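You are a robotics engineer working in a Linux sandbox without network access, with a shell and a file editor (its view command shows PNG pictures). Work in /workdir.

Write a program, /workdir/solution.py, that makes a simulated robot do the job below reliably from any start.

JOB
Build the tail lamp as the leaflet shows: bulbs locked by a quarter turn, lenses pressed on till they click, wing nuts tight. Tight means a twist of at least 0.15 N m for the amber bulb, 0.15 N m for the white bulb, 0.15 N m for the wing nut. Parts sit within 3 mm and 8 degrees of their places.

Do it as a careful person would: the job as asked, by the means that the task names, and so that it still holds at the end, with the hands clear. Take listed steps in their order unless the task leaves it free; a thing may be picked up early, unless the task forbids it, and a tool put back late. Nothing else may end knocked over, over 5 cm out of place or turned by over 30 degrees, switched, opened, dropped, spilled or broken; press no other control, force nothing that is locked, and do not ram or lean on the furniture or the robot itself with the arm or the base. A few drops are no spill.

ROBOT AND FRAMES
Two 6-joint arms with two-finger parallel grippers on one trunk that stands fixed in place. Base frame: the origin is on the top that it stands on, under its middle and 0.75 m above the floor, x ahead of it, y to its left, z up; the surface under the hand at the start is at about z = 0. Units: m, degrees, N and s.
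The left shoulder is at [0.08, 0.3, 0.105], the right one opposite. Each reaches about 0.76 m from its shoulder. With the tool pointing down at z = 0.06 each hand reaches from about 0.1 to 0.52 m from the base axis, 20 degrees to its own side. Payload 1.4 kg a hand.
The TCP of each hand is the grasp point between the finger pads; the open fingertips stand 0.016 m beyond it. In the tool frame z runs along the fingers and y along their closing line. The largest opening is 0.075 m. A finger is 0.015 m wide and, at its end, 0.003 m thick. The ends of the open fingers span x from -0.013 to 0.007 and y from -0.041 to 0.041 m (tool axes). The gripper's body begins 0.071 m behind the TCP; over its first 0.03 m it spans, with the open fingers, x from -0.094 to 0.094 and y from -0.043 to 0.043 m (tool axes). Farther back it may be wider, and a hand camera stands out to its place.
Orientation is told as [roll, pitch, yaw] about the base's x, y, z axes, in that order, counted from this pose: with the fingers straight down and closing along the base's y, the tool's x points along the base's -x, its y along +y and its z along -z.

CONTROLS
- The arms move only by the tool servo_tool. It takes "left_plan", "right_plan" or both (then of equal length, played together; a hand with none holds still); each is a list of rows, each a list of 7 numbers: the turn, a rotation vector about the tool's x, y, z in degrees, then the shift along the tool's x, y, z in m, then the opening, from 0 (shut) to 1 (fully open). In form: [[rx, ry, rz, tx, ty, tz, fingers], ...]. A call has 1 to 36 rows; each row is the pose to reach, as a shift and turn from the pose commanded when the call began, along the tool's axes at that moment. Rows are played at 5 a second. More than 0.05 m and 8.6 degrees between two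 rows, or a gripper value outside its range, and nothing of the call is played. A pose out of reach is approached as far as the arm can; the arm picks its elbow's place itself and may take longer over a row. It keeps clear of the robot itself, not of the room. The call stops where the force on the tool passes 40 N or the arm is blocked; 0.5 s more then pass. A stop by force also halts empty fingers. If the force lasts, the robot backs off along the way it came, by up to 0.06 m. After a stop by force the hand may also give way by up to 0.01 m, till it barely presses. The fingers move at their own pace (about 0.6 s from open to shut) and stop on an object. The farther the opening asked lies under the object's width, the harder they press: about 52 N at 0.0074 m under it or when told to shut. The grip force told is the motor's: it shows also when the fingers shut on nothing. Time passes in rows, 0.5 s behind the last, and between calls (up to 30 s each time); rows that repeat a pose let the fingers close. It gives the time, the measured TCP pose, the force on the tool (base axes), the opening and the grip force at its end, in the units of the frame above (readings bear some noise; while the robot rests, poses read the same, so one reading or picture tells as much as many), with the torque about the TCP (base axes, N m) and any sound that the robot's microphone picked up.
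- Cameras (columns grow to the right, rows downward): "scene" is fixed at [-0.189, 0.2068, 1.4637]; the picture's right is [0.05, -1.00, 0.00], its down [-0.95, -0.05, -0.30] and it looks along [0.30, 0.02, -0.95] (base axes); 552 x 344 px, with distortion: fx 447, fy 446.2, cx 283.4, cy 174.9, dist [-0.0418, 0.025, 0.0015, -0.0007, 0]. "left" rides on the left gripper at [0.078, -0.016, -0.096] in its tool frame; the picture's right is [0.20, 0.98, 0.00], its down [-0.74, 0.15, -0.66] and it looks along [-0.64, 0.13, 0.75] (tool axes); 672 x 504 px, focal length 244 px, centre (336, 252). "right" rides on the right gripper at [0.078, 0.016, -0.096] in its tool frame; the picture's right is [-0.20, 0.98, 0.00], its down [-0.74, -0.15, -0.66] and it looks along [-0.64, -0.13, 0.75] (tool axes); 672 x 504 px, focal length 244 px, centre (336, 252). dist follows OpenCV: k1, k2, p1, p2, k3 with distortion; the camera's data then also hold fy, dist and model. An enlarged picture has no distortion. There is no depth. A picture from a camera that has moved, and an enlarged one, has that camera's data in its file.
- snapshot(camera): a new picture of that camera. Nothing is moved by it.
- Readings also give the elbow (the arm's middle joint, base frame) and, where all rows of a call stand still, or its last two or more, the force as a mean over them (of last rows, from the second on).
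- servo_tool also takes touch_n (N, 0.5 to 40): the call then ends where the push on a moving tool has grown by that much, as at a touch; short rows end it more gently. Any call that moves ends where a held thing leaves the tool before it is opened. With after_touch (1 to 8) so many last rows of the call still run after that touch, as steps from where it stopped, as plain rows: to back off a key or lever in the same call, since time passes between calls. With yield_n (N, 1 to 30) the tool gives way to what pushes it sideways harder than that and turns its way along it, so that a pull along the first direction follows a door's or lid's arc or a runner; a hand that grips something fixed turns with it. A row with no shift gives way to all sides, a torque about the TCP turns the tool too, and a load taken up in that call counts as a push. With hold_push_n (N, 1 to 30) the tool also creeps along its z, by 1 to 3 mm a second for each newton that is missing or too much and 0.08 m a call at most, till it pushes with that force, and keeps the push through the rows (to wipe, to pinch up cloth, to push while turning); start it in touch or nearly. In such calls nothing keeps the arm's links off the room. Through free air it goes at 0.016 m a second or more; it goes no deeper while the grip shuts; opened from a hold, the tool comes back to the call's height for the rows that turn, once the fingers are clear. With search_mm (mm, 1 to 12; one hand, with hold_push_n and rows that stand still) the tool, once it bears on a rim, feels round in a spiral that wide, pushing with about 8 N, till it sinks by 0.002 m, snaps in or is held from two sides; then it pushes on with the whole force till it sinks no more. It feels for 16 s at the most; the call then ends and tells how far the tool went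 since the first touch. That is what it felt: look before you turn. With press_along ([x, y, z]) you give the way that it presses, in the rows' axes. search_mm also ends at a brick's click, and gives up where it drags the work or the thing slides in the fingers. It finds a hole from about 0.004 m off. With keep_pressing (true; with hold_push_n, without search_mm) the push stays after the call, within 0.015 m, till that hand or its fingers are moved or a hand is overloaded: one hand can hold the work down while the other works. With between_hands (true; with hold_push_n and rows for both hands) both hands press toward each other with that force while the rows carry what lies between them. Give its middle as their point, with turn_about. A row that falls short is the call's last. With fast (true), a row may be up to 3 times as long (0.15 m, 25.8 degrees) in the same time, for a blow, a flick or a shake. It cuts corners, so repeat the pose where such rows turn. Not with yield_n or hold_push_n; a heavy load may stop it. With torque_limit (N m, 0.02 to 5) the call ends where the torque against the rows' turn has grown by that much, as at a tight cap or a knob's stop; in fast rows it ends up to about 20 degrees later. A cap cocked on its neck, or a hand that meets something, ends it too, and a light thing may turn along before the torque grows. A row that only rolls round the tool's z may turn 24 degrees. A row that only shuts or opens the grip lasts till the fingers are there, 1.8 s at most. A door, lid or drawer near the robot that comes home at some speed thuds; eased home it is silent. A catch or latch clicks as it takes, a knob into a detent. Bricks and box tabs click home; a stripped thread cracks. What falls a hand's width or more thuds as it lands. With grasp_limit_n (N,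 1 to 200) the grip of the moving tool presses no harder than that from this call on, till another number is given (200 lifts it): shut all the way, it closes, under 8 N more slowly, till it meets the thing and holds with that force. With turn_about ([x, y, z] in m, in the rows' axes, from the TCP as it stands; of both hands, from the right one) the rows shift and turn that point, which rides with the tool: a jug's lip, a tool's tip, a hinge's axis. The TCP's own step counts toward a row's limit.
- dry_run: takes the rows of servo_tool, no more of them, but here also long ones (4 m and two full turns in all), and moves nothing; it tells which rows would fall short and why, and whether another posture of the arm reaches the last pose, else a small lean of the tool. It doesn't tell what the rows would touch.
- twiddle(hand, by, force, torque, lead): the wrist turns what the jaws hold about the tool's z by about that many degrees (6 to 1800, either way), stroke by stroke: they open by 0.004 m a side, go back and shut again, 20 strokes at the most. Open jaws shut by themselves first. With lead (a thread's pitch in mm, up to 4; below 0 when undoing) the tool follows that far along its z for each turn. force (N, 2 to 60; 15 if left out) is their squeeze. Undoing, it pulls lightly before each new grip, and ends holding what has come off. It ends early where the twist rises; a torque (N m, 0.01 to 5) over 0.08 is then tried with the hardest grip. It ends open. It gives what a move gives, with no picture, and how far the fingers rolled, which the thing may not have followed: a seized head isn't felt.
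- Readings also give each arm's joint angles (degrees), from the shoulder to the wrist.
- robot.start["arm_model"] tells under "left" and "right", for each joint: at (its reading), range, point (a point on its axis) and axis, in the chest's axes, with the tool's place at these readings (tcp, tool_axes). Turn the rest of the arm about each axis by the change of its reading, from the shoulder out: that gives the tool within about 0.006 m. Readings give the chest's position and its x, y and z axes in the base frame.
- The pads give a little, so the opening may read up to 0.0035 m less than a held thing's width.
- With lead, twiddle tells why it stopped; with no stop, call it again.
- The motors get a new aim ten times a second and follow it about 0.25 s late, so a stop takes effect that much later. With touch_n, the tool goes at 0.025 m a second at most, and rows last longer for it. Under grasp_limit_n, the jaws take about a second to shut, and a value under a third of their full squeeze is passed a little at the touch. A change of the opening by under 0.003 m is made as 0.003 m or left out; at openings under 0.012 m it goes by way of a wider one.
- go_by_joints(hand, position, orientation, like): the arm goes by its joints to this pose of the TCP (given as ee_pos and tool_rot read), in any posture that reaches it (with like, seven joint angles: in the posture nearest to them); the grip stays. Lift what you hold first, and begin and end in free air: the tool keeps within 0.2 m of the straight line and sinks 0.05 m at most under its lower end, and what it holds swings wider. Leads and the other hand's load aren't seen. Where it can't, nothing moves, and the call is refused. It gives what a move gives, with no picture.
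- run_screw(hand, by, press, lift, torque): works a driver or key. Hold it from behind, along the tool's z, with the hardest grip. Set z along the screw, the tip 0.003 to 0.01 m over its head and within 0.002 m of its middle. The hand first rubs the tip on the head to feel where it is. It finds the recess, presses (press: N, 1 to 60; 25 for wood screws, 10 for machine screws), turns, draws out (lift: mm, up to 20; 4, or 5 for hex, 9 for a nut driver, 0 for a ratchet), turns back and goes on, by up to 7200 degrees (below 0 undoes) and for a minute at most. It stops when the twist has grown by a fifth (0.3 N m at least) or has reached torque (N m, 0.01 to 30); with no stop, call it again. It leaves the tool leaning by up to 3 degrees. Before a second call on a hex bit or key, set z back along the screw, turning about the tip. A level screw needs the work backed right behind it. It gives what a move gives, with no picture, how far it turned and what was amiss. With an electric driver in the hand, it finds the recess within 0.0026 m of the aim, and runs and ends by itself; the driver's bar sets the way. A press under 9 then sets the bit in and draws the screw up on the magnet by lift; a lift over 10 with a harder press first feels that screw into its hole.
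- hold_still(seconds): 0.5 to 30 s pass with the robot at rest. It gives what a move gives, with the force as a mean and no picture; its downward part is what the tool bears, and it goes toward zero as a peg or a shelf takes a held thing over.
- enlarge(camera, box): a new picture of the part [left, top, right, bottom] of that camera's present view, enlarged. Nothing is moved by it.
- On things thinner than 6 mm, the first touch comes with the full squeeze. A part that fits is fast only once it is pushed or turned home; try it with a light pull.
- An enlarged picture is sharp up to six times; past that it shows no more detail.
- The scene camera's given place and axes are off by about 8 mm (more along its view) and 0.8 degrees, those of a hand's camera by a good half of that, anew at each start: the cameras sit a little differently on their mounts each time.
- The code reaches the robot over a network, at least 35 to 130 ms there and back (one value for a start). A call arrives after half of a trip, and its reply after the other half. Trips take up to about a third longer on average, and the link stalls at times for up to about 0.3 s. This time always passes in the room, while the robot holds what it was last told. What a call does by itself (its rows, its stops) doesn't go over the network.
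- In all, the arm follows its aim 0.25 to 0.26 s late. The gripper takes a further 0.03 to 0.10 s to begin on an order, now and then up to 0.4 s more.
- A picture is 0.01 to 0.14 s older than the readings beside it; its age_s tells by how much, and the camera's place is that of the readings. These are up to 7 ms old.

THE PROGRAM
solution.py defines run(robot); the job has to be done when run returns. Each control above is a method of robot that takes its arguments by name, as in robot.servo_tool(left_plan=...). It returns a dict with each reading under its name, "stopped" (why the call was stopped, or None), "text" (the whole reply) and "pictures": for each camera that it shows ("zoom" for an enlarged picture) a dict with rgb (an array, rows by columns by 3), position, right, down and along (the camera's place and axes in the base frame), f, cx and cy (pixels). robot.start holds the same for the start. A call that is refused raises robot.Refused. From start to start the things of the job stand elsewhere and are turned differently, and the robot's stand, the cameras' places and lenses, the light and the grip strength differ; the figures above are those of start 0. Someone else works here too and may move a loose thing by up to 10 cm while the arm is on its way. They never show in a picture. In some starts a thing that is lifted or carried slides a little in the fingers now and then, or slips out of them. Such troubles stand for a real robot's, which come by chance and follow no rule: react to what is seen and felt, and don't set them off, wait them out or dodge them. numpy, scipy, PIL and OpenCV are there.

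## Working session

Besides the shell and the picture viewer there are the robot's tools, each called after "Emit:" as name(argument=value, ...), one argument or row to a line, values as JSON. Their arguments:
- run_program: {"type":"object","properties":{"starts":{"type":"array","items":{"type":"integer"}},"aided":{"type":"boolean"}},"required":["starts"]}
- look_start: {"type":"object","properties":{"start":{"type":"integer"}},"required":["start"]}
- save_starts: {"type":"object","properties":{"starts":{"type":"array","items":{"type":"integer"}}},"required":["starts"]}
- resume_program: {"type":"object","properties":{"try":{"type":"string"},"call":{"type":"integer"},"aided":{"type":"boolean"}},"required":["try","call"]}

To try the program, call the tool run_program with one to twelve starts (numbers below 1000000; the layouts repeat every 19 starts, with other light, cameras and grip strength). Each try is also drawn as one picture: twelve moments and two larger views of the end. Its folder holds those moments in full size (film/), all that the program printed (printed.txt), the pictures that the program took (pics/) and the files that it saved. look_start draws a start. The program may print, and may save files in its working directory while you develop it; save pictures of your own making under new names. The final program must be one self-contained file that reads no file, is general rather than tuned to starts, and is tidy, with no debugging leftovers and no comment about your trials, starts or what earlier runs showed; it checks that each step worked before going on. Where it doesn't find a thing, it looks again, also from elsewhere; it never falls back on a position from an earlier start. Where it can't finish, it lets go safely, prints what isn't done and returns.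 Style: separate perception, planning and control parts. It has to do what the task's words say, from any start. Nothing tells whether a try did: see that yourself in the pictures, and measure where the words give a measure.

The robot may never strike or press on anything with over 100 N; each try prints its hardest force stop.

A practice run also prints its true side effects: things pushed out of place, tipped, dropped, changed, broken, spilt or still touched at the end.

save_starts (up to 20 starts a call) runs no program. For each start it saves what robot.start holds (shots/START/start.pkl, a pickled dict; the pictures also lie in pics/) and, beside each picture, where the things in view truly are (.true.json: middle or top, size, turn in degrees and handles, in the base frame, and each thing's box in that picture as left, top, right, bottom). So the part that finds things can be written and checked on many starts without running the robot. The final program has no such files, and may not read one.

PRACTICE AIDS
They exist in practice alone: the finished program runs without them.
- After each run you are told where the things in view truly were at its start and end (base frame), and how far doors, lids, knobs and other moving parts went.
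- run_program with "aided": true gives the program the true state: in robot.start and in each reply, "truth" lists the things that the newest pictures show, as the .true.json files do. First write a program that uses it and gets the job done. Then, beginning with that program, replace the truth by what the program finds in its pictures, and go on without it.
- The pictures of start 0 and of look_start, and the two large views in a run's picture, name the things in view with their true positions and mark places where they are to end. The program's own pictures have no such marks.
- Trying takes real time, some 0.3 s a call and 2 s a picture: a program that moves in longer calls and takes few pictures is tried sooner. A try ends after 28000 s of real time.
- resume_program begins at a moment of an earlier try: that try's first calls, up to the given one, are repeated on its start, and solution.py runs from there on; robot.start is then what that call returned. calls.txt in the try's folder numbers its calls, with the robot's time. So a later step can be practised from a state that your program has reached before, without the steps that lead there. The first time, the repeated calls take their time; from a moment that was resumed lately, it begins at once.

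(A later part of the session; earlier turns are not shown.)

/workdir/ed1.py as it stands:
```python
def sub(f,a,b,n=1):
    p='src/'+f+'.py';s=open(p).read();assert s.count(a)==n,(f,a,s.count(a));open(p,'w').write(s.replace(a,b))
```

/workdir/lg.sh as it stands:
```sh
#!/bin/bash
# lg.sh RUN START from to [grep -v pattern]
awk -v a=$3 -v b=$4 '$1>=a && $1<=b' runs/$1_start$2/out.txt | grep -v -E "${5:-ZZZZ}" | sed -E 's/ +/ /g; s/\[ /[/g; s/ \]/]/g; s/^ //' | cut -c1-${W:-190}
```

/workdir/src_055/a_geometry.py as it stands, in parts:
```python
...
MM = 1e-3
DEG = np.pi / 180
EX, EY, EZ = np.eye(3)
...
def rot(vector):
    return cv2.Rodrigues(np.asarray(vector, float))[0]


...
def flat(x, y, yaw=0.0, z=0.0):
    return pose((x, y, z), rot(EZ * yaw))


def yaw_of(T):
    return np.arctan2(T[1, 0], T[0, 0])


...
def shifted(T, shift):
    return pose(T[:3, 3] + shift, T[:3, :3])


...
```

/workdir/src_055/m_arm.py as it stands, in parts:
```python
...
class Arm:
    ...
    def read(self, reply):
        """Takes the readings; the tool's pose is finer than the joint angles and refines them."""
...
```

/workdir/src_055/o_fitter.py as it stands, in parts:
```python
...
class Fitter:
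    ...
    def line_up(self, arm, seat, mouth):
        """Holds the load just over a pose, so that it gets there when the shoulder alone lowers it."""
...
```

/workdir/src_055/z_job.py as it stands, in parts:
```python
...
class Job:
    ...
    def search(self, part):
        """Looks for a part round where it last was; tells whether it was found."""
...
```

View /workdir/tmp/a.png

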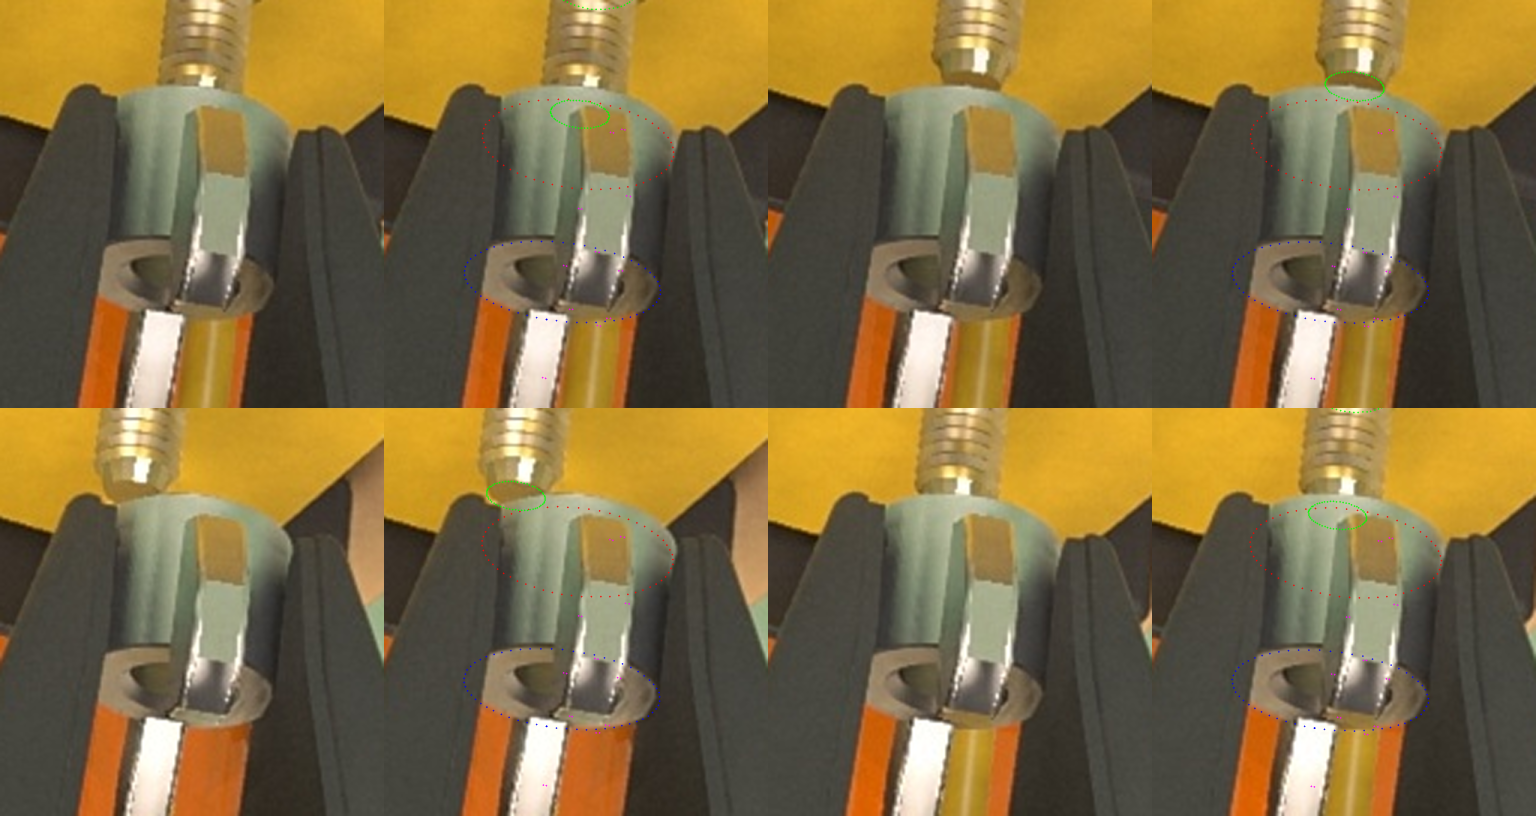

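```bash
cd /workdir && cat > t93.py <<'E'
import glob,re,numpy as np,collections,sys
rows=[]
for d in sorted(sum((glob.glob(f'runs/{r}_start*') for r in sys.argv[1:]),[])):
    L=open(d+'/out.txt').read().split('\n');cur=None
    for l in L:
        m=re.search(r'>> perform HOP wing nut\S* ?.*? (left|right) g(\d+) final=True',l)
        if '>> perform' in l or '>> fasten' in l or '>> recover' in l:
            if cur and cur['n']: rows.append(cur)
            cur=dict(d=d[5:],side=m[1],g=int(m[2]),n=0,ok=False,hc=[],call=int(l.split()[0]),last=None) if m else None
        if not cur: continue
        if ' goes_in ' in l and '->' in l: cur['n']+=1;cur['ok']='True' in l
        m=re.search(r'fit housing (\d+)',l)
        if m: cur['hc'].append(int(m[1]))
        m=re.search(r'ST line_up . tcp \[(.*?)\].*load \[(.*?)\]',l)
        if m: cur['tcp']=np.array(m[1].split(),float);cur['load']=np.array(m[2].split(),float)
        m=re.search(r'ST push . tcp.*load \[(.*?)\]',l)
        if m and cur['last'] is None: cur['last']=float(m[1].split()[-1])
for r in sorted(rows,key=lambda r:(r['g'],r['n'])):
    off=(r['tcp']-r['load'][3:])[:2];r['in']=off[1]*np.sign(r['load'][4])/np.hypot(*off)
C=collections.defaultdict(list)
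for r in rows: C[r['g']].append(r)
for g in sorted(C):
    print('g',g,len(C[g]),'pecks',sorted(r['n'] if r['ok'] else 99 for r in C[g]));print('   gauge z',np.round(np.percentile([r['last'] for r in C[g]],[0,25,50,75,100]),1))
    for r in C[g]:
        if r['n']>1: print('    ',r['d'],r['call'],r['side'],r['n'],r['ok'],'housing pts',int(np.median(r['hc'])),'cam out',round(r['in'],1),'gauge',r['last'],'load',r['load'][3:])
print('housing pts of first-time successes',sorted(int(np.median(r['hc'])) for r in rows if r['n']==1))
E
python3 t93.py 047 048 051 054 055
```

```text
g 0 52 pecks [1, 1, 1, 1, 1, 1, 1, 1, 1, 1, 1, 1, 1, 1, 1, 1, 1, 1, 1, 1, 1, 1, 1, 1, 1, 1, 1, 1, 1, 1, 1, 1, 1, 1, 1, 1, 1, 1, 1, 1, 1, 1, 1, 1, 1, 1, 1, 1, 1, 1, 1, 5]
   gauge z [40.3 44.  44.4 44.8 45.4]
     054_start94 663 right 5 True housing pts 139 cam out -0.4 gauge 44.3 load [  1.9 127.3  49.1]
g 1 20 pecks [1, 1, 1, 1, 1, 1, 1, 1, 1, 1, 1, 1, 1, 1, 1, 1, 2, 4, 7, 99]
   gauge z [42.8 43.6 44.2 44.5 45.1]
     047_start79 934 left 4 True housing pts 48 cam out -1.0 gauge 44.4 load [  -0.  -128.    47.3]
     048_start81 941 left 2 True housing pts 55 cam out -1.0 gauge 43.4 load [   0.3 -126.6   47.9]
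     051_start98 908 left 7 True housing pts 60 cam out -1.0 gauge 44.9 load [  -0.7 -125.8   48.6]
     055_start101 720 right 8 False housing pts 58 cam out -1.0 gauge 44.7 load [  2.  125.6  48.5]
g 2 1 pecks [1]
   gauge z [44.6 44.6 44.6 44.6 44.6]
g 3 5 pecks [1, 1, 1, 1, 99]
   gauge z [44.3 44.3 45.2 45.2 45.2]
     055_start109 720 left 8 False housing pts 184 cam out 0.9 gauge 45.2 load [  1.5 125.1  47.2]
g 4 1 pecks [1]
   gauge z [44.1 44.1 44.1 44.1 44.1]
housing pts of first-time successes [0, 23, 45, 48, 48, 49, 49, 50, 58, 58, 60, 61, 62, 63, 68, 93, 98, 103, 110, 120, 130, 132, 134, 144, 147, 150, 151, 153, 156, 156, 158, 158, 158, 160, 160, 161, 161, 162, 162, 163, 163, 166, 166, 166, 166, 166, 168, 169, 169, 169, 169, 170, 171, 171, 173, 173, 174, 175, 175, 177, 177, 178, 180, 181, 182, 183, 186, 186, 190, 234, 241, 246, 273]/workdir/t93.py:19: RuntimeWarning: invalid value encountered in scalar divide
  off=(r['tcp']-r['load'][3:])[:2];r['in']=off[1]*np.sign(r['load'][4])/np.hypot(*off)
```

```bash
cd /workdir && cat > e17.py <<'E'
from ed1 import sub
sub('d_models','''0, lean, 0.013, 0.026) for lean in (0, 15, -15, 28, -28)]''','''0, lean, 0.013, 0.026, cost=abs(lean) / 15)
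              for lean in (0, 15, -15, 28, -28)]''')
sub('o_fitter','''    PECKS = [np.zeros(3)] * 2 + [rot(EZ * yaw * DEG) @ EX * 1.4 * MM for yaw in (90, 270, 30, 210, 150, 330)]
''','''    # Where a load is tried, along and across the camera's view; along it a picture tells least.
    PECKS = MM * np.array([(0, 0), (0, 0), (1.4, 0), (-1.4, 0), (2.9, 0), (-2.9, 0),
                           (0.7, 1.2), (-0.7, -1.2), (-0.7, 1.2), (0.7, -1.2)])
''')
sub('o_fitter','''        for peck in self.PECKS:
            self.line_up(arm, seat, shifted(mouth, peck))
''','''        for peck in self.PECKS @ flat(0, 0, yaw_of(arm.tool))[:3, :2].T:
            self.line_up(arm, seat, shifted(mouth, peck))
''')
E
python3 e17.py; W=210 ./lg.sh 055 105 995 1030 'fit hous|settle' | cut -c1-210 | head -30;  W=210 ./lg.sh 055 101 1130 1160 'fit hous|settle' | cut -c1-210 | head -24; W=210 ./lg.sh 055 105 88 104 'fit hous' | cut -c1-210 | head -20
```

```text
995 1576.9 sink right 0.004101 . -> 0.001569
995 1576.9 ST sink r tcp [-182.9 -73.5 18.] w 43.3 slack [0.2 1.5 0.4 -0.4 0.4 0.4] F [-0.4 -2.2 6.9] T [0.18 -0.15 -0.03]
995 1576.9 come_down right wing nut[-187 -74 6] [14.3 -164.4 1.9 -182.1 -73.1 18.] 0.043 -> None
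995 1576.9 ST come_down r tcp [-182.9 -73.5 18.] w 43.3 slack [0.2 1.5 0.4 -0.4 0.4 0.4] F [-0.4 -2.2 6.9] T [0.18 -0.15 -0.03]
996 1578.7 close_on right wing nut[-187 -74 6] . 25 -> None
996 1578.7 ST close_on r tcp [-183.7 -71.6 17.9] w 31.2 slack [0.1 1.1 0.6 -0.5 -0.2 0.3] F [1.4 -1.5 3.8] T [0.04 0.01 0.03]
999 1583.7 fit wing_nut 140 0.68 [0.08 -0.12 -0.08 0.04 0. 0.09]
999 1583.7 fit wing_nut 147 0.77 [1.41 -2.9 0.2 -0.44 -0.1 1.7]
1001 1587.9 sink right 0.005 . -> 0.003937
1001 1587.9 ST sink r tcp [-215.2 121.8 18.9] w 31.2 slack [0.2 1.4 0.5 -0.6 0.9 -0.7] F [0.5 -1.1 1.2] T [-0.07 -0.04 -0.03] load [-81.3 46.5 -46.5 -226.3 115.3 7.6] raw 13.4 rawtcp 24.5
1004 1592.1 put_down right [-80.9 46.7 -46.7 -224.9 116. 6.5] -> None
1004 1592.1 ST put_down r tcp [-215.7 120.9 53.] w 43.3 slack [0. -1.6 -0.9 0.6 -0. 0.1] F [0. -1. -3.1] T [0.1 -0.04 0.]
1004 1592.1 next_move -> HOP wing nut[-218 120 7] left g8 final=False cost 8.1 to [-8. 29. -148. -137. 122. 2.] q [-51. 19. 123. 45. -36. -78.]
1004 1592.1 >> examine wing nut[-218 120 7] left HOP wing nut[-218 120 7] left g8 final=False cost 8.1 to [-8. 29. -148. -137. 122. 2.] q [-51. 19. 123. 45. -36. -78.]
1010 1606.4 fit wing_nut 32 0.94 [0. 0. 5.33 -3.3 2.05 0.]
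1010 1606.4 review . . -> ()
1011 1606.4 fit wing_nut 159 0.73 [-13.53 -9.57 -3.29 -1.19 0.07 -0.05]
1011 1606.4 next_move -> HOP wing nut[-222 122 7] left g8 final=False cost 8.1 to [-8. 29. -148. -137. 122. 2.] q [-52. 17. 126. 43. -36. -81.]
1011 1606.4 >> perform HOP wing nut[-222 122 7] left g8 final=False cost 8.1 to [-8. 29. -148. -137. 122. 2.] q [-52. 17. 126. 43. -36. -81.] wing nut y-0.126
1014 1611.5 fit wing_nut 156 0.72 [-13.97 -8.99 -0.41 -0.03 -0.2 0.08]
1017 1616.7 sink left 0.003871 . -> 0.0006049
1017 1616.7 ST sink l tcp [-215.5 125.6 18.6] w 42.9 slack [-0.3 1.6 0.3 0.1 0.3 -0.3] F [-0.4 3.1 4.7] T [0.01 -0.16 0.07]
1017 1616.7 come_down left wing nut[-222 122 7] [40. -139.2 13. -214.5 126.5 17.9] 0.043 -> None
1017 1616.7 ST come_down l tcp [-215.5 125.6 18.6] w 42.9 slack [-0.3 1.6 0.3 0.1 0.3 -0.3] F [-0.4 3.1 4.7] T [0.01 -0.16 0.07]
1018 1618.7 close_on left wing nut[-222 122 7] . 25 -> None
1018 1618.7 ST close_on l tcp [-215.1 124.1 18.6] w 30.0 slack [-0.4 1.3 0.2 0.6 0.9 -0.2] F [1.2 1.7 4.4] T [0.04 -0.02 -0.07]
1019 1620.9 << servo_tool stopped in row 5 (left hand): the held thing left the tool; the commanded pose is now the measured one
1019 1620.9 !! perform stopped in row 5 (left hand): the held thing left the tool; the commanded pose is now the measured one
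1019 1620.9 >> recover wing nut y-0.126
1025 1628.4 back_off left -> wing nut[-219 118 32]
1132 1737.1 put_down right [80.9 -46.7 -46.7 -105.4 129.1 6.5] -> None
1132 1737.1 ST put_down r tcp [-117.5 118.5 48.7] w 43.0 slack [0.3 -1.5 -1.2 0.8 0.6 0.3] F [0.8 -0.5 -4.5] T [0.07 -0.04 0.02]
1132 1737.1 next_move -> HOP wing nut[-114 125 6] right g9 final=False cost 8.0 to [22. 0. 0. -128. -31. 2.] q [78. -15. 148. 11. -1. 3.]
1132 1737.1 >> examine wing nut[-114 125 6] right HOP wing nut[-114 125 6] right g9 final=False cost 8.0 to [22. 0. 0. -128. -31. 2.] q [78. -15. 148. 11. -1. 3.]
1134 1739.4 fit wing_nut 31 0.68 [0. 0. -6.66 0.44 -2.58 0.]
1134 1739.4 review . . -> ()
1135 1739.4 fit wing_nut 145 0.9 [17.33 7.53 6.4 -0.26 -0.04 -0.03]
1135 1739.4 next_move -> HOP wing nut[-114 122 6] right g9 final=False cost 8.0 to [22. 0. 0. -128. -31. 2.] q [78. -15. 148. 12. -1. 3.]
1135 1739.4 >> perform HOP wing nut[-114 122 6] right g9 final=False cost 8.0 to [22. 0. 0. -128. -31. 2.] q [78. -15. 148. 12. -1. 3.] wing nut y-0.126
1138 1745.1 fit wing_nut 137 0.81 [16.25 9.38 0.6 0.32 -0.57 0.24]
1142 1751.3 sink right 0.00367 . -> 0.002259
1142 1751.3 ST sink r tcp [-123. 117.4 16.9] w 42.9 slack [0.2 0.9 0.2 -0.1 0.3 -0.3] F [1.4 -3.1 4.] T [0.1 0.12 0.05]
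1142 1751.3 come_down right wing nut[-114 122 6] [-37.1 139.9 12.1 -121.7 117.8 17.9] 0.043 -> None
1142 1751.3 ST come_down r tcp [-123. 117.4 16.9] w 42.9 slack [0.2 0.9 0.2 -0.1 0.3 -0.3] F [1.4 -3.1 4.] T [0.1 0.12 0.05]
1143 1753.3 close_on right wing nut[-114 122 6] . 25 -> None
1143 1753.3 ST close_on r tcp [-123.4 118.3 16.8] w 30.1 slack [0.2 0.9 0.3 -0.1 -0.1 -0.3] F [-0.4 -2. 2.2] T [-0.02 -0.01 -0.02]
1146 1759.7 fit wing_nut 115 0.51 [0.19 -0.01 0.03 0.14 -0.01 -0.32]
1146 1759.7 fit wing_nut 114 0.47 [2.17 -0.02 0.01 0.28 0.07 -1.8]
1148 1764.4 << servo_tool stopped in row 6 (right hand): the held thing left the tool; the commanded pose is now the measured one
1148 1764.4 !! sink stopped in row 6 (right hand): the held thing left the tool; the commanded pose is now the measured one
1148 1764.4 !! put_down stopped in row 6 (right hand): the held thing left the tool; the commanded pose is now the measured one
1148 1764.4 !! perform stopped in row 6 (right hand): the held thing left the tool; the commanded pose is now the measured one
1148 1764.4 >> recover wing nut y-0.126
1154 1771.3 back_off right -> wing nut[-126 -40 13]
88 138.6 fit seal 562 0.91 [-0.04 -0.01 0.01 0.56 -0.01 1.07]
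88 138.6 next_move -> HOP seal[126 115 14] right g1 final=True cost 1.0 to [0. 0. 0. 0. 0. 37.] q [32. 53. 52. 68. -5. 32.]
88 138.6 >> perform HOP seal[126 115 14] right g1 final=True cost 1.0 to [0. 0. 0. 0. 0. 37.] q [32. 53. 52. 68. -5. 32.] seal y0.0
91 145.7 fit seal 545 0.9 [-0.05 0.06 -0.09 -0.53 0.04 0.41]
96 152.7 settle [0.1 170. -0. 122.3 84.1 25.2] -> False
96 152.7 !! come_down the fingers did not get down beside the seal
96 152.7 !! perform the fingers did not get down beside the seal
96 152.7 >> recover seal y0.0
99 156.6 back_off right -> None
99 156.6 ST back_off r tcp [121. 82.3 50.1] w 26.1 slack [0. 1.2 -0.6 0.9 -0.1 0.1] F [-7.8 -4.5 -2.] T [0.04 -0.08 -0.01]
99 156.6 next_move -> HOP seal[125 115 14] left g5 final=True cost 1.9 to [0. 0. 0. 0. 0. 37.] q [-34. 56. 45. 71. 5. -33.]
99 156.6 >> examine seal[125 115 14] left HOP seal[125 115 14] left g5 final=True cost 1.9 to [0. 0. 0. 0. 0. 37.] q [-34. 56. 45. 71. 5. -33.]
```

```bash
cd /workdir && ls && wc -l src/*.py
```

```text
an1.py
an2.py
an3.py
an4.py
an5.py
an6.py
build.py
ck.py
ckl.py
dev.py
e1.py
e10.py
e11.py
e12.py
e13.py
e14.py
e15.py
e16.py
e17.py
e2.py
e3.py
e4.py
e5.py
e6.py
e7.py
e8.py
e9.py
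ed1.py
eng.py
exp
lg.sh
lib.py
mk.py
mont.py
of.py
pics
rec.py
runs
sf.py
sf2.py
sf3.py
shots
show.py
sm.py
solution.py
src
src_031
src_036
src_040
src_046
src_048
src_051
src_054
src_055
start0
sv.py
t1.py
t10.py
t11.py
t12.py
t13.py
t14.py
t15.py
t16.py
t17.py
t18.py
t19.py
t2.py
t20.py
t21.py
t22.py
t23.py
t24.py
t25.py
t26.py
t27.py
t28.py
t29.py
t3.py
t30.py
t31.py
t32.py
t33.py
t34.py
t35.py
t36.py
t37.py
t4.py
t40.py
t41.py
t42.py
t43.py
t44.py
t45.py
t46.py
t47.py
t48.py
t49.py
t5.py
t50.py
t51.py
t52.py
t53.py
t54.py
t55.py
t56.py
t57.py
t58.py
t59.py
t6.py
t60.py
t61.py
t62.py
t63.py
t64.py
t65.py
t66.py
t67.py
t68.py
t69.py
t7.py
t70.py
t71.py
t72.py
t73.py
t74.py
t75.py
t76.py
t77.py
t78.py
t79.py
t8.py
t80.py
t81.py
t82.py
t83.py
t84.py
t85.py
t86.py
t87.py
t88.py
t89.py
t9.py
t90.py
t91.py
t92.py
t93.py
tmp
   113 src/a_geometry.py
    69 src/b_kinematics.py
   134 src/c_solids.py
   376 src/d_models.py
   270 src/e_outline.py
   119 src/f_calibration.py
   151 src/g_eyes.py
   165 src/h_charts.py
   186 src/i_scout.py
   134 src/k_paths.py
   294 src/l_routes.py
   214 src/m_arm.py
   173 src/n_hands.py
   170 src/o_fitter.py
   235 src/z_job.py
  2803 total
```

```bash
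cd /workdir && cat src/z_job.py && cat src/o_fitter.py
```

```text
# ======================================================================================
# The job
# ======================================================================================

class Job:
    PATIENCE, SEARCHES = 10, 2

    def __init__(self, robot):
        model, chest = robot.start["arm_model"], np.array(robot.start["chest position"])
        self.calibration = Calibration({side: (chest + model[side]["point"][0]) * (1, 1, 0) for side in SIDES})
        self.bench = Bench()
        self.arms = {side: Arm(robot, side, self.calibration) for side in SIDES}
        self.eyes = Eyes(robot, self.bench, self.calibration)
        self.scout = Scout(self.bench, self.calibration, self.eyes)
        self.planner = Planner(self.bench, self.calibration, self.arms)
        self.hands = Hands(self.arms, self.planner, self.eyes)
        self.fitter = Fitter(self.planner, self.eyes, self.hands)
        self.to_do = list(SEATS)

    # ---- looking

    def shoot(self, arm):
        return self.scout.shoot(arm, self.planner.other(arm))

    def sweep(self, lean=15 * DEG):
        """Wide pictures of the whole table from both hands."""
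        for arm in self.arms.values():
            arm.opening = FULL_OPENING
            self.hands.move(arm, perch(0, 0.17, 0.195, lean))
        return [self.shoot(arm) for arm in self.arms.values() for _ in self.hands.sweep(arm, lean)]

    def glance(self, point):
        """A wide picture from high over a point, if a hand can get there."""
        for arm in sorted(self.arms.values(), key=lambda arm: norm(arm.foot[:3, 3] - point)
                          - 0.2 * (arm.side in self.hands.working)):
            if self.hands.look_at(arm, point, distances=(0.13, 0.16, 0.2)):
                return [self.shoot(arm)]
        return []

    def survey(self):
        """Finds the housing and all that stands round it, and measures the arms against the housing."""
        shots = [self.shoot(arm) for arm in self.arms.values()] + self.sweep()
        for arm in self.arms.values():
            self.eyes.measure_fingertips(arm)
        if not self.scout.find_housing(shots):
            self.calibration.start_from(np.eye(4))
            shots += self.sweep(30 * DEG)
            if not self.scout.find_housing(shots):
                raise Trouble("the housing was not found")
        self.scout.take_stock(shots)
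        for arm in self.arms.values():
            for joints in self.planner.varied_outlooks(arm, EZ * FLOOR, 4):
                if self.hands.reaches(arm, joints):
                    self.eyes.anchor(arm, self.eyes.view(arm))

    def search(self, part):
        """Looks for a part round where it last was; tells whether it was found."""
        shots = []
        for corner in square(part.middle, 0.05)[[0, 2, 1, 3]]:
            shots += self.glance(np.r_[corner, 0.02])
            if len(shots) > 1 and self.scout.find_again(part, shots):
                return True
        return False

    def search_or_forget(self, part):
        if not self.search(part):
            self.bench.things.remove(part)

    def search_everywhere(self, kind):
        """Looks over the whole table again, then from over each stretch of it; tells whether all of a kind were found."""
        shots = self.sweep()
        self.scout.take_stock(shots)
        if kind in self.scout.missing():
            for x, y in itertools.product((0.25, 0.45), (-0.5, -0.25, 0, 0.25, 0.5)):
                shots += self.glance(apply(self.calibration.base, (x, y, 0.02)))
            self.scout.take_stock(shots)
        if kind in self.scout.missing() and self.scout.decoys:
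            self.scout.decoys = []
            self.scout.take_stock(shots)
        return kind not in self.scout.missing()

    def examine(self, part, arm, move):
        """Looks closely at a part and its neighbours, with the hand turned as for the move if there is one."""
        if not self.hands.look_at(arm, part.middle, like=move and arm.joints_for(move.start)):
            return
        gone = self.scout.review(self.shoot(arm), part.middle)
        viewers = itertools.chain([arm], () if part in gone else self.viewpoints(part.middle, arm))
        seen = any(self.scout.make_out(viewer, part) for viewer in viewers)
        if not seen and part not in gone:
            self.scout.decoys.append(part)
        for thing in gone:
            if thing is not part:
                self.search(thing)
        if not seen:
            self.search_or_forget(part)

    def viewpoints(self, point, first=None):
        """Brings one hand after the other to different outlooks on a point, and yields the arm at each."""
        for arm in sorted(self.arms.values(), key=lambda arm: (arm is not first, norm(arm.foot[:3, 3] - point))):
            for joints in self.planner.varied_outlooks(arm, point, 2):
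                if self.hands.reaches(arm, joints):
                    yield arm

    def inspect(self, part, doubt, viewpoints):
        """The pose of a part in the housing from the first viewpoint that shows it; None if none does."""
        poses = (self.eyes.inspect(arm, part, doubt) for arm in viewpoints)
        return next((T for T in poses if T is not None), None)

    # ---- building

    def perform(self, move, seat):
        """Makes a move; a lens that it brings to its seat is pressed on in the same grip."""
        arm, part = move.arm, move.part
        if isinstance(move, Shove):
            self.hands.shove(move)
            return
        self.hands.take(move)
        if not move.final:
            self.hands.put_down(arm, move.target)
            return
        self.fitter.set_in(arm, seat, yaw_of(move.target))
        try:
            if part.kind in LENSES:
                self.fitter.press_till_snap(arm, arm.load.pose[:3, 3])
        finally:
            self.fitter.leave(arm, seat)

    def fasten(self, part, seat):
        """Presses or turns a part home as its kind needs, and checks that it sits there."""
        arm = self.arms[min(self.hands.working)]
        if part.kind is SEAL:
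            arm = self.fitter.press_seal(part)
        elif part.kind.turning_grasps:
            arm = self.fitter.tighten(part, seat)
            part.fast = part.pose[2, 3] < seat.home + 2 * MM
        elif part.kind in LENSES and not part.fast:
            arm = self.fitter.press_lens(part)
        part.pose = flat(0, seat.y, yaw_of(part.pose), seat.home)
        seen = self.inspect(part, 1.5 * MM, itertools.chain([arm], () if part.fast else self.viewpoints(part.middle)))
        if not (part.fast if seen is None else seat.holds(seen, 1.7 * MM, part.fast)):
            raise Trouble(f"the {part.kind.name} does not sit home in its place")

    def reconsider(self, part, seat):
        """After a mishap at a seat: a part that is not well in it counts as loose again, or as lost."""
        seen = self.inspect(part, 3 * MM, self.viewpoints(part.middle))
        if seen is not None and seat.holds(seen, seat.rest - seat.home + 2 * MM, part.fast):
            part.pose = flat(0, seat.y, yaw_of(seen), np.clip(seen[2, 3], seat.home, seat.rest))
            part.fast = part.fast and seen[2, 3] < seat.home + 2 * MM
        elif part.fast:
            return
        elif seen is not None:
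            part.pose, part.fitted = seen, False
        elif not self.search(part):
            self.bench.things.remove(part)
            if not self.search_everywhere(part.kind):
                self.bench.things.append(part)

    def recover(self, seat):
        """Gets the hands clear and empty after a mishap, and finds out where the parts are."""
        for arm in self.arms.values():
            lost = self.hands.back_off(arm) if arm.side in self.hands.working else None
            if lost and lost.kind is seat.kind and norm(lost.middle[:2] - (0, seat.y)) < 0.02:
                lost.pose, lost.fitted = flat(0, seat.y, yaw_of(lost.pose), seat.rest), True
            elif lost:
                lost.pose = shifted(lost.pose, -EZ * lost.pose[2, 3])
                self.search_or_forget(lost)
            elif arm.load:
                self.hands.put_down(arm, self.planner.stop_for(arm))
        if self.bench.part_in(seat):
            self.reconsider(self.bench.part_in(seat), seat)

    def fill(self, seat):
        """Works at a seat, planning anew after every look, move and mishap, till a part sits home in it."""
        done, failed, examined, shaken, searches = [], [], [], False, 0
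        for _ in range(50):
            move = None
            try:
                if shaken:
                    self.recover(seat)
                    examined, shaken = [], False
                if self.bench.part_in(seat):
                    self.fasten(self.bench.part_in(seat), seat)
                    return
                move = self.planner.next_move(seat, done, failed)
                looks = [(move.part, move.arm)] if move else itertools.product(self.bench.loose(seat.kind),
                                                                               self.arms.values())
                look = next((look for look in looks if look not in examined), None)
                if look:
                    examined.append(look)
                    self.examine(*look, move)
                elif move:
                    self.perform(move, seat)
                    done, examined = done + [move], []
                elif searches < self.SEARCHES:
                    searches += 1
                    self.search_everywhere(seat.kind)
                else:
                    break
            except Trouble:
                failed, shaken = failed + [move], True
                if len(failed) >= self.PATIENCE:
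                    raise
        raise Trouble(f"no way was found to bring the {seat.kind.name} to its place")

    def assemble(self):
        while self.to_do:
            self.fill(self.to_do[0])
            self.to_do.pop(0)

    def withdraw(self):
        """Puts down what a hand still holds and parks both arms."""
        for arm in sorted(self.arms.values(), key=lambda arm: arm.side not in self.hands.working):
            for _ in range(3):
                try:
                    self.hands.back_off(arm)
                    if arm.load:
                        self.hands.put_down(arm, self.planner.stop_for(arm))
                    self.hands.park(arm, self.planner.other(arm).joints)
                    break
                except Trouble as trouble:
                    print(f"The {arm.side} arm is not clear yet: {trouble}.")


def run(robot):
    job = Job(robot)
    try:
        job.survey()
        job.assemble()
        print("The tail lamp is built.")
    except Exception as trouble:
        print(f"Stopped: {trouble}. Not fitted: {', '.join(seat.kind.name for seat in job.to_do)}.")
    finally:
        job.withdraw()


# ======================================================================================
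# Control: setting parts in, pressing them home and turning them tight
# ======================================================================================

class Fitter:
    """Works at the housing. Every step is measured against the housing itself."""

    FLEX = 0.17 * MM
    # Where a load is tried, along and across the camera's view; along it a picture tells least.
    PECKS = MM * np.array([(0, 0), (0, 0), (1.4, 0), (-1.4, 0), (2.9, 0), (-2.9, 0),
                           (0.7, 1.2), (-0.7, -1.2), (-0.7, 1.2), (0.7, -1.2)])
    PITCH = {NUT: 1 * MM, AMBER_BULB: 4 * MM, WHITE_BULB: 4 * MM}
    STIFF, TIGHT = 0.25, 0.42

    def __init__(self, planner, eyes, hands):
        self.planner, self.eyes, self.hands = planner, eyes, hands

    def sight(self, arm, y):
        self.eyes.anchor(arm, self.eyes.view(arm, np.array((0, 0.6 * y, FLOOR)), 0.13))
        if arm.load:
            self.eyes.measure_load(arm)

    def line_up(self, arm, seat, mouth):
        """Holds the load just over a pose, so that it gets there when the shoulder alone lowers it."""
        def over(height):
            slope = arm.jacobian(arm.load.pose[:3, 3])[:, 1]
            return nudged(mouth, slope / slope[5] * height) @ inv(arm.load.pose)

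        arm.glide(over(0.004), 0.008, rest=2)
        for _ in range(3):
            self.sight(arm, seat.y)
            before = arm.reading
            arm.settle(over(0.003), arm.load.pose[:3, 3], heading=seat.heading)
            if arm.reading is before:
                break

    def gauge(self, arm, seat, mouth):
        """Sets a nut's rim on the stud's tip, since a picture tells badly how far off so small a part is.

        Gives a function that tells the nut's height from then on by the motors alone.
        """
        load, point = arm.load, arm.load.pose[:3, 3]
        self.line_up(arm, seat, shifted(mouth, arm.tool[:3, 1] * 0.004))
        self.hands.sink(arm, 0.009, point)
        self.hands.push(arm, 3, point, 0.4)
        ray, error = self.eyes.calibration.mount(arm.side)[:3, 3] - point, seat.mouth - apply(arm.tool, point)[2]
        load.pose = load.gripped = shifted(load.pose, ray * np.clip(error, -3 * MM, 3 * MM) / (arm.tool[2, :3] @ ray))
        datum = apply(chain(arm.reading)[0], point)[2] - seat.mouth
        arm.relax()
        self.hands.rise(arm, 0.01)
        return lambda: apply(chain(arm.reading)[0], point)[2] - datum

    def goes_in(self, arm, seat, height):
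        """Lowers the load and pushes; under a push the arm bends, so that the height reads too low."""
        point, inside = arm.load.pose[:3, 3], max(seat.mouth - 0.0035, (seat.mouth + seat.rest) / 2)
        self.hands.sink(arm, 0.007, point)
        for force in seat.pushes:
            self.hands.push(arm, force, point, 0.4)
            if height() + self.FLEX * force < inside:
                return True
        return False

    def set_in(self, arm, seat, yaw):
        """Brings the load down into its seat; where it catches, it is lifted, measured again and tried a little aside."""
        load = arm.load
        self.hands.travel_to(arm, flat(0, seat.y, yaw, seat.approach) @ inv(load.pose))
        self.sight(arm, seat.y)
        arm.glide(flat(0, seat.y, yaw, seat.approach - 0.002) @ inv(load.pose), 0.008)
        mouth, arm.snapped = flat(0, seat.y, yaw, seat.mouth), False
        height = self.gauge(arm, seat, mouth) if seat.kind is NUT else lambda: (arm.tool @ load.pose)[2, 3]
        for peck in self.PECKS @ flat(0, 0, yaw_of(arm.tool))[:3, :2].T:
            self.line_up(arm, seat, shifted(mouth, peck))
            if self.goes_in(arm, seat, height):
                if height() > seat.rest + 0.002:
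                    arm.glide(shifted(arm.tool, EZ * (seat.rest + MM - height())), 0.006, free=False)
                return
            arm.relax()
            self.hands.rise(arm, 0.01)
        raise Trouble(f"the {seat.kind.name} would not go in")

    def leave(self, arm, seat):
        """Lets go of the load in its seat and lifts the hand off."""
        part = arm.load.part
        arm.relax()
        self.hands.let_go(arm, seat.release)
        part.fast = part.kind in LENSES and arm.snapped
        part.pose, part.fitted = flat(0, seat.y, yaw_of(part.pose), seat.home if part.fast else seat.rest), True
        self.hands.rise(arm, Planner.HOVER)

    def press_till_snap(self, arm, point):
        for force in (8, 14, 20, 26, 32):
            if not arm.snapped:
                self.hands.push(arm, force, point, 0.6)

    def touch_down(self, part, at, opening, yaws):
        """Brings the fingertips of whichever hand suits best just over a point of a part."""
        axes = [tool_axes(yaw * DEG, lean * DEG) for yaw in yaws for lean in (0, 10, 20, 30)]
        arm, tool = self.planner.stance([pose(at + EZ * 0.004 - R[:, 2] * FINGERTIP, R) for R in axes], opening)
        arm.opening = opening
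        self.hands.travel_to(arm, shifted(tool, EZ * Planner.LIFT))
        self.sight(arm, at[1])
        arm.glide(tool, 0.008)
        return arm

    def press_seal(self, part):
        """Presses the seal's two cross bars down with the open fingers."""
        arm = self.touch_down(part, EZ * (part.pose[2, 3] + 0.003), 0.059, (0, 180))
        for force in (5, 12, 20, 28):
            self.hands.push(arm, force, EZ * FINGERTIP)
        arm.relax()
        self.hands.rise(arm, Planner.HOVER)
        return arm

    def press_lens(self, part):
        """Presses on a lens with the fingertips till it clicks."""
        arm = self.touch_down(part, part.pose[:3, 3] + EZ * 0.052, 0.02, range(0, 360, 30))
        arm.snapped = False
        self.press_till_snap(arm, EZ * FINGERTIP)
        arm.relax()
        self.hands.rise(arm, 0.02)
        part.fast = arm.snapped
        return arm

    def stroke(self, part, seat, wanted):
        """Turns a part clockwise in one grip; gives the arm, and whether the part stood tight from the start of it."""
        arm, tools = self.planner.stroke(part, wanted)
        grasp = part.kind.turning_grasps[0]
        arm.opening = grasp.opening
        self.hands.travel_to(arm, shifted(tools[0], EZ * Planner.LIFT))
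        self.eyes.anchor(arm, self.eyes.view(arm, part.pose[:3, 3], 0.08))
        if part.kind.folds and abs(self.eyes.measure_heading(arm, part)) > 14 * DEG:
            return arm, False
        arm.glide(tools[0], 0.008)
        arm.settle(tools[0], tolerance=1.5 * MM, heading=3 * DEG, tries=2)
        self.hands.close_on(arm, part, grasp, 30)
        start, lead = arm.tool, self.PITCH[part.kind] / (2 * np.pi)
        path = [shifted(tool, (start - tools[0])[:3, 3] - EZ * (MM + lead * Planner.STEP * k)) for k, tool in enumerate(tools)]
        try:
            arm.follow(arm.joints_for(np.array(path[1:])), free=False, torque_limit=self.STIFF)
            stiff = arm.torque[2] > self.STIFF
        except Interrupted:
            stiff = True
        before, after = (np.arctan2(tool[1, 1], tool[0, 1]) for tool in (start, arm.tool))
        turned = (before - after + 0.5) % (2 * np.pi) - 0.5 - stiff * 30 * DEG
        tight = stiff and turned < 20 * DEG and self.resists(arm, part)
        part.pose = flat(0, seat.y, yaw_of(part.pose) - turned, max(seat.home, part.pose[2, 3] - lead * turned))
        arm.relax()
        arm.grip(grasp.opening)
        self.hands.rise(arm, Planner.LIFT)
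        return arm, tight

    def resists(self, arm, part):
        """Whether a gripped part stands against some degrees more with the twist of a tight one."""
        axis, start = pose(part.pose[:3, 3]), arm.tool
        for degrees in (3, 6, 10, 14):
            arm.glide(axis @ flat(0, 0, -degrees * DEG) @ inv(axis) @ start, free=False, rest=2)
            if arm.torque[2] > self.TIGHT:
                return True
        return False

    def tighten(self, part, seat):
        """Turns a bulb or a nut, stroke by stroke, till it is tight; gives the arm that did it."""
        wanted, strokes = (180 * DEG, 50) if part.kind is NUT else (135 * DEG, 5)
        for _ in range(strokes):
            arm, tight = self.stroke(part, seat, wanted)
            if tight:
                return arm
        raise Trouble(f"the {part.kind.name} does not get tight")
```

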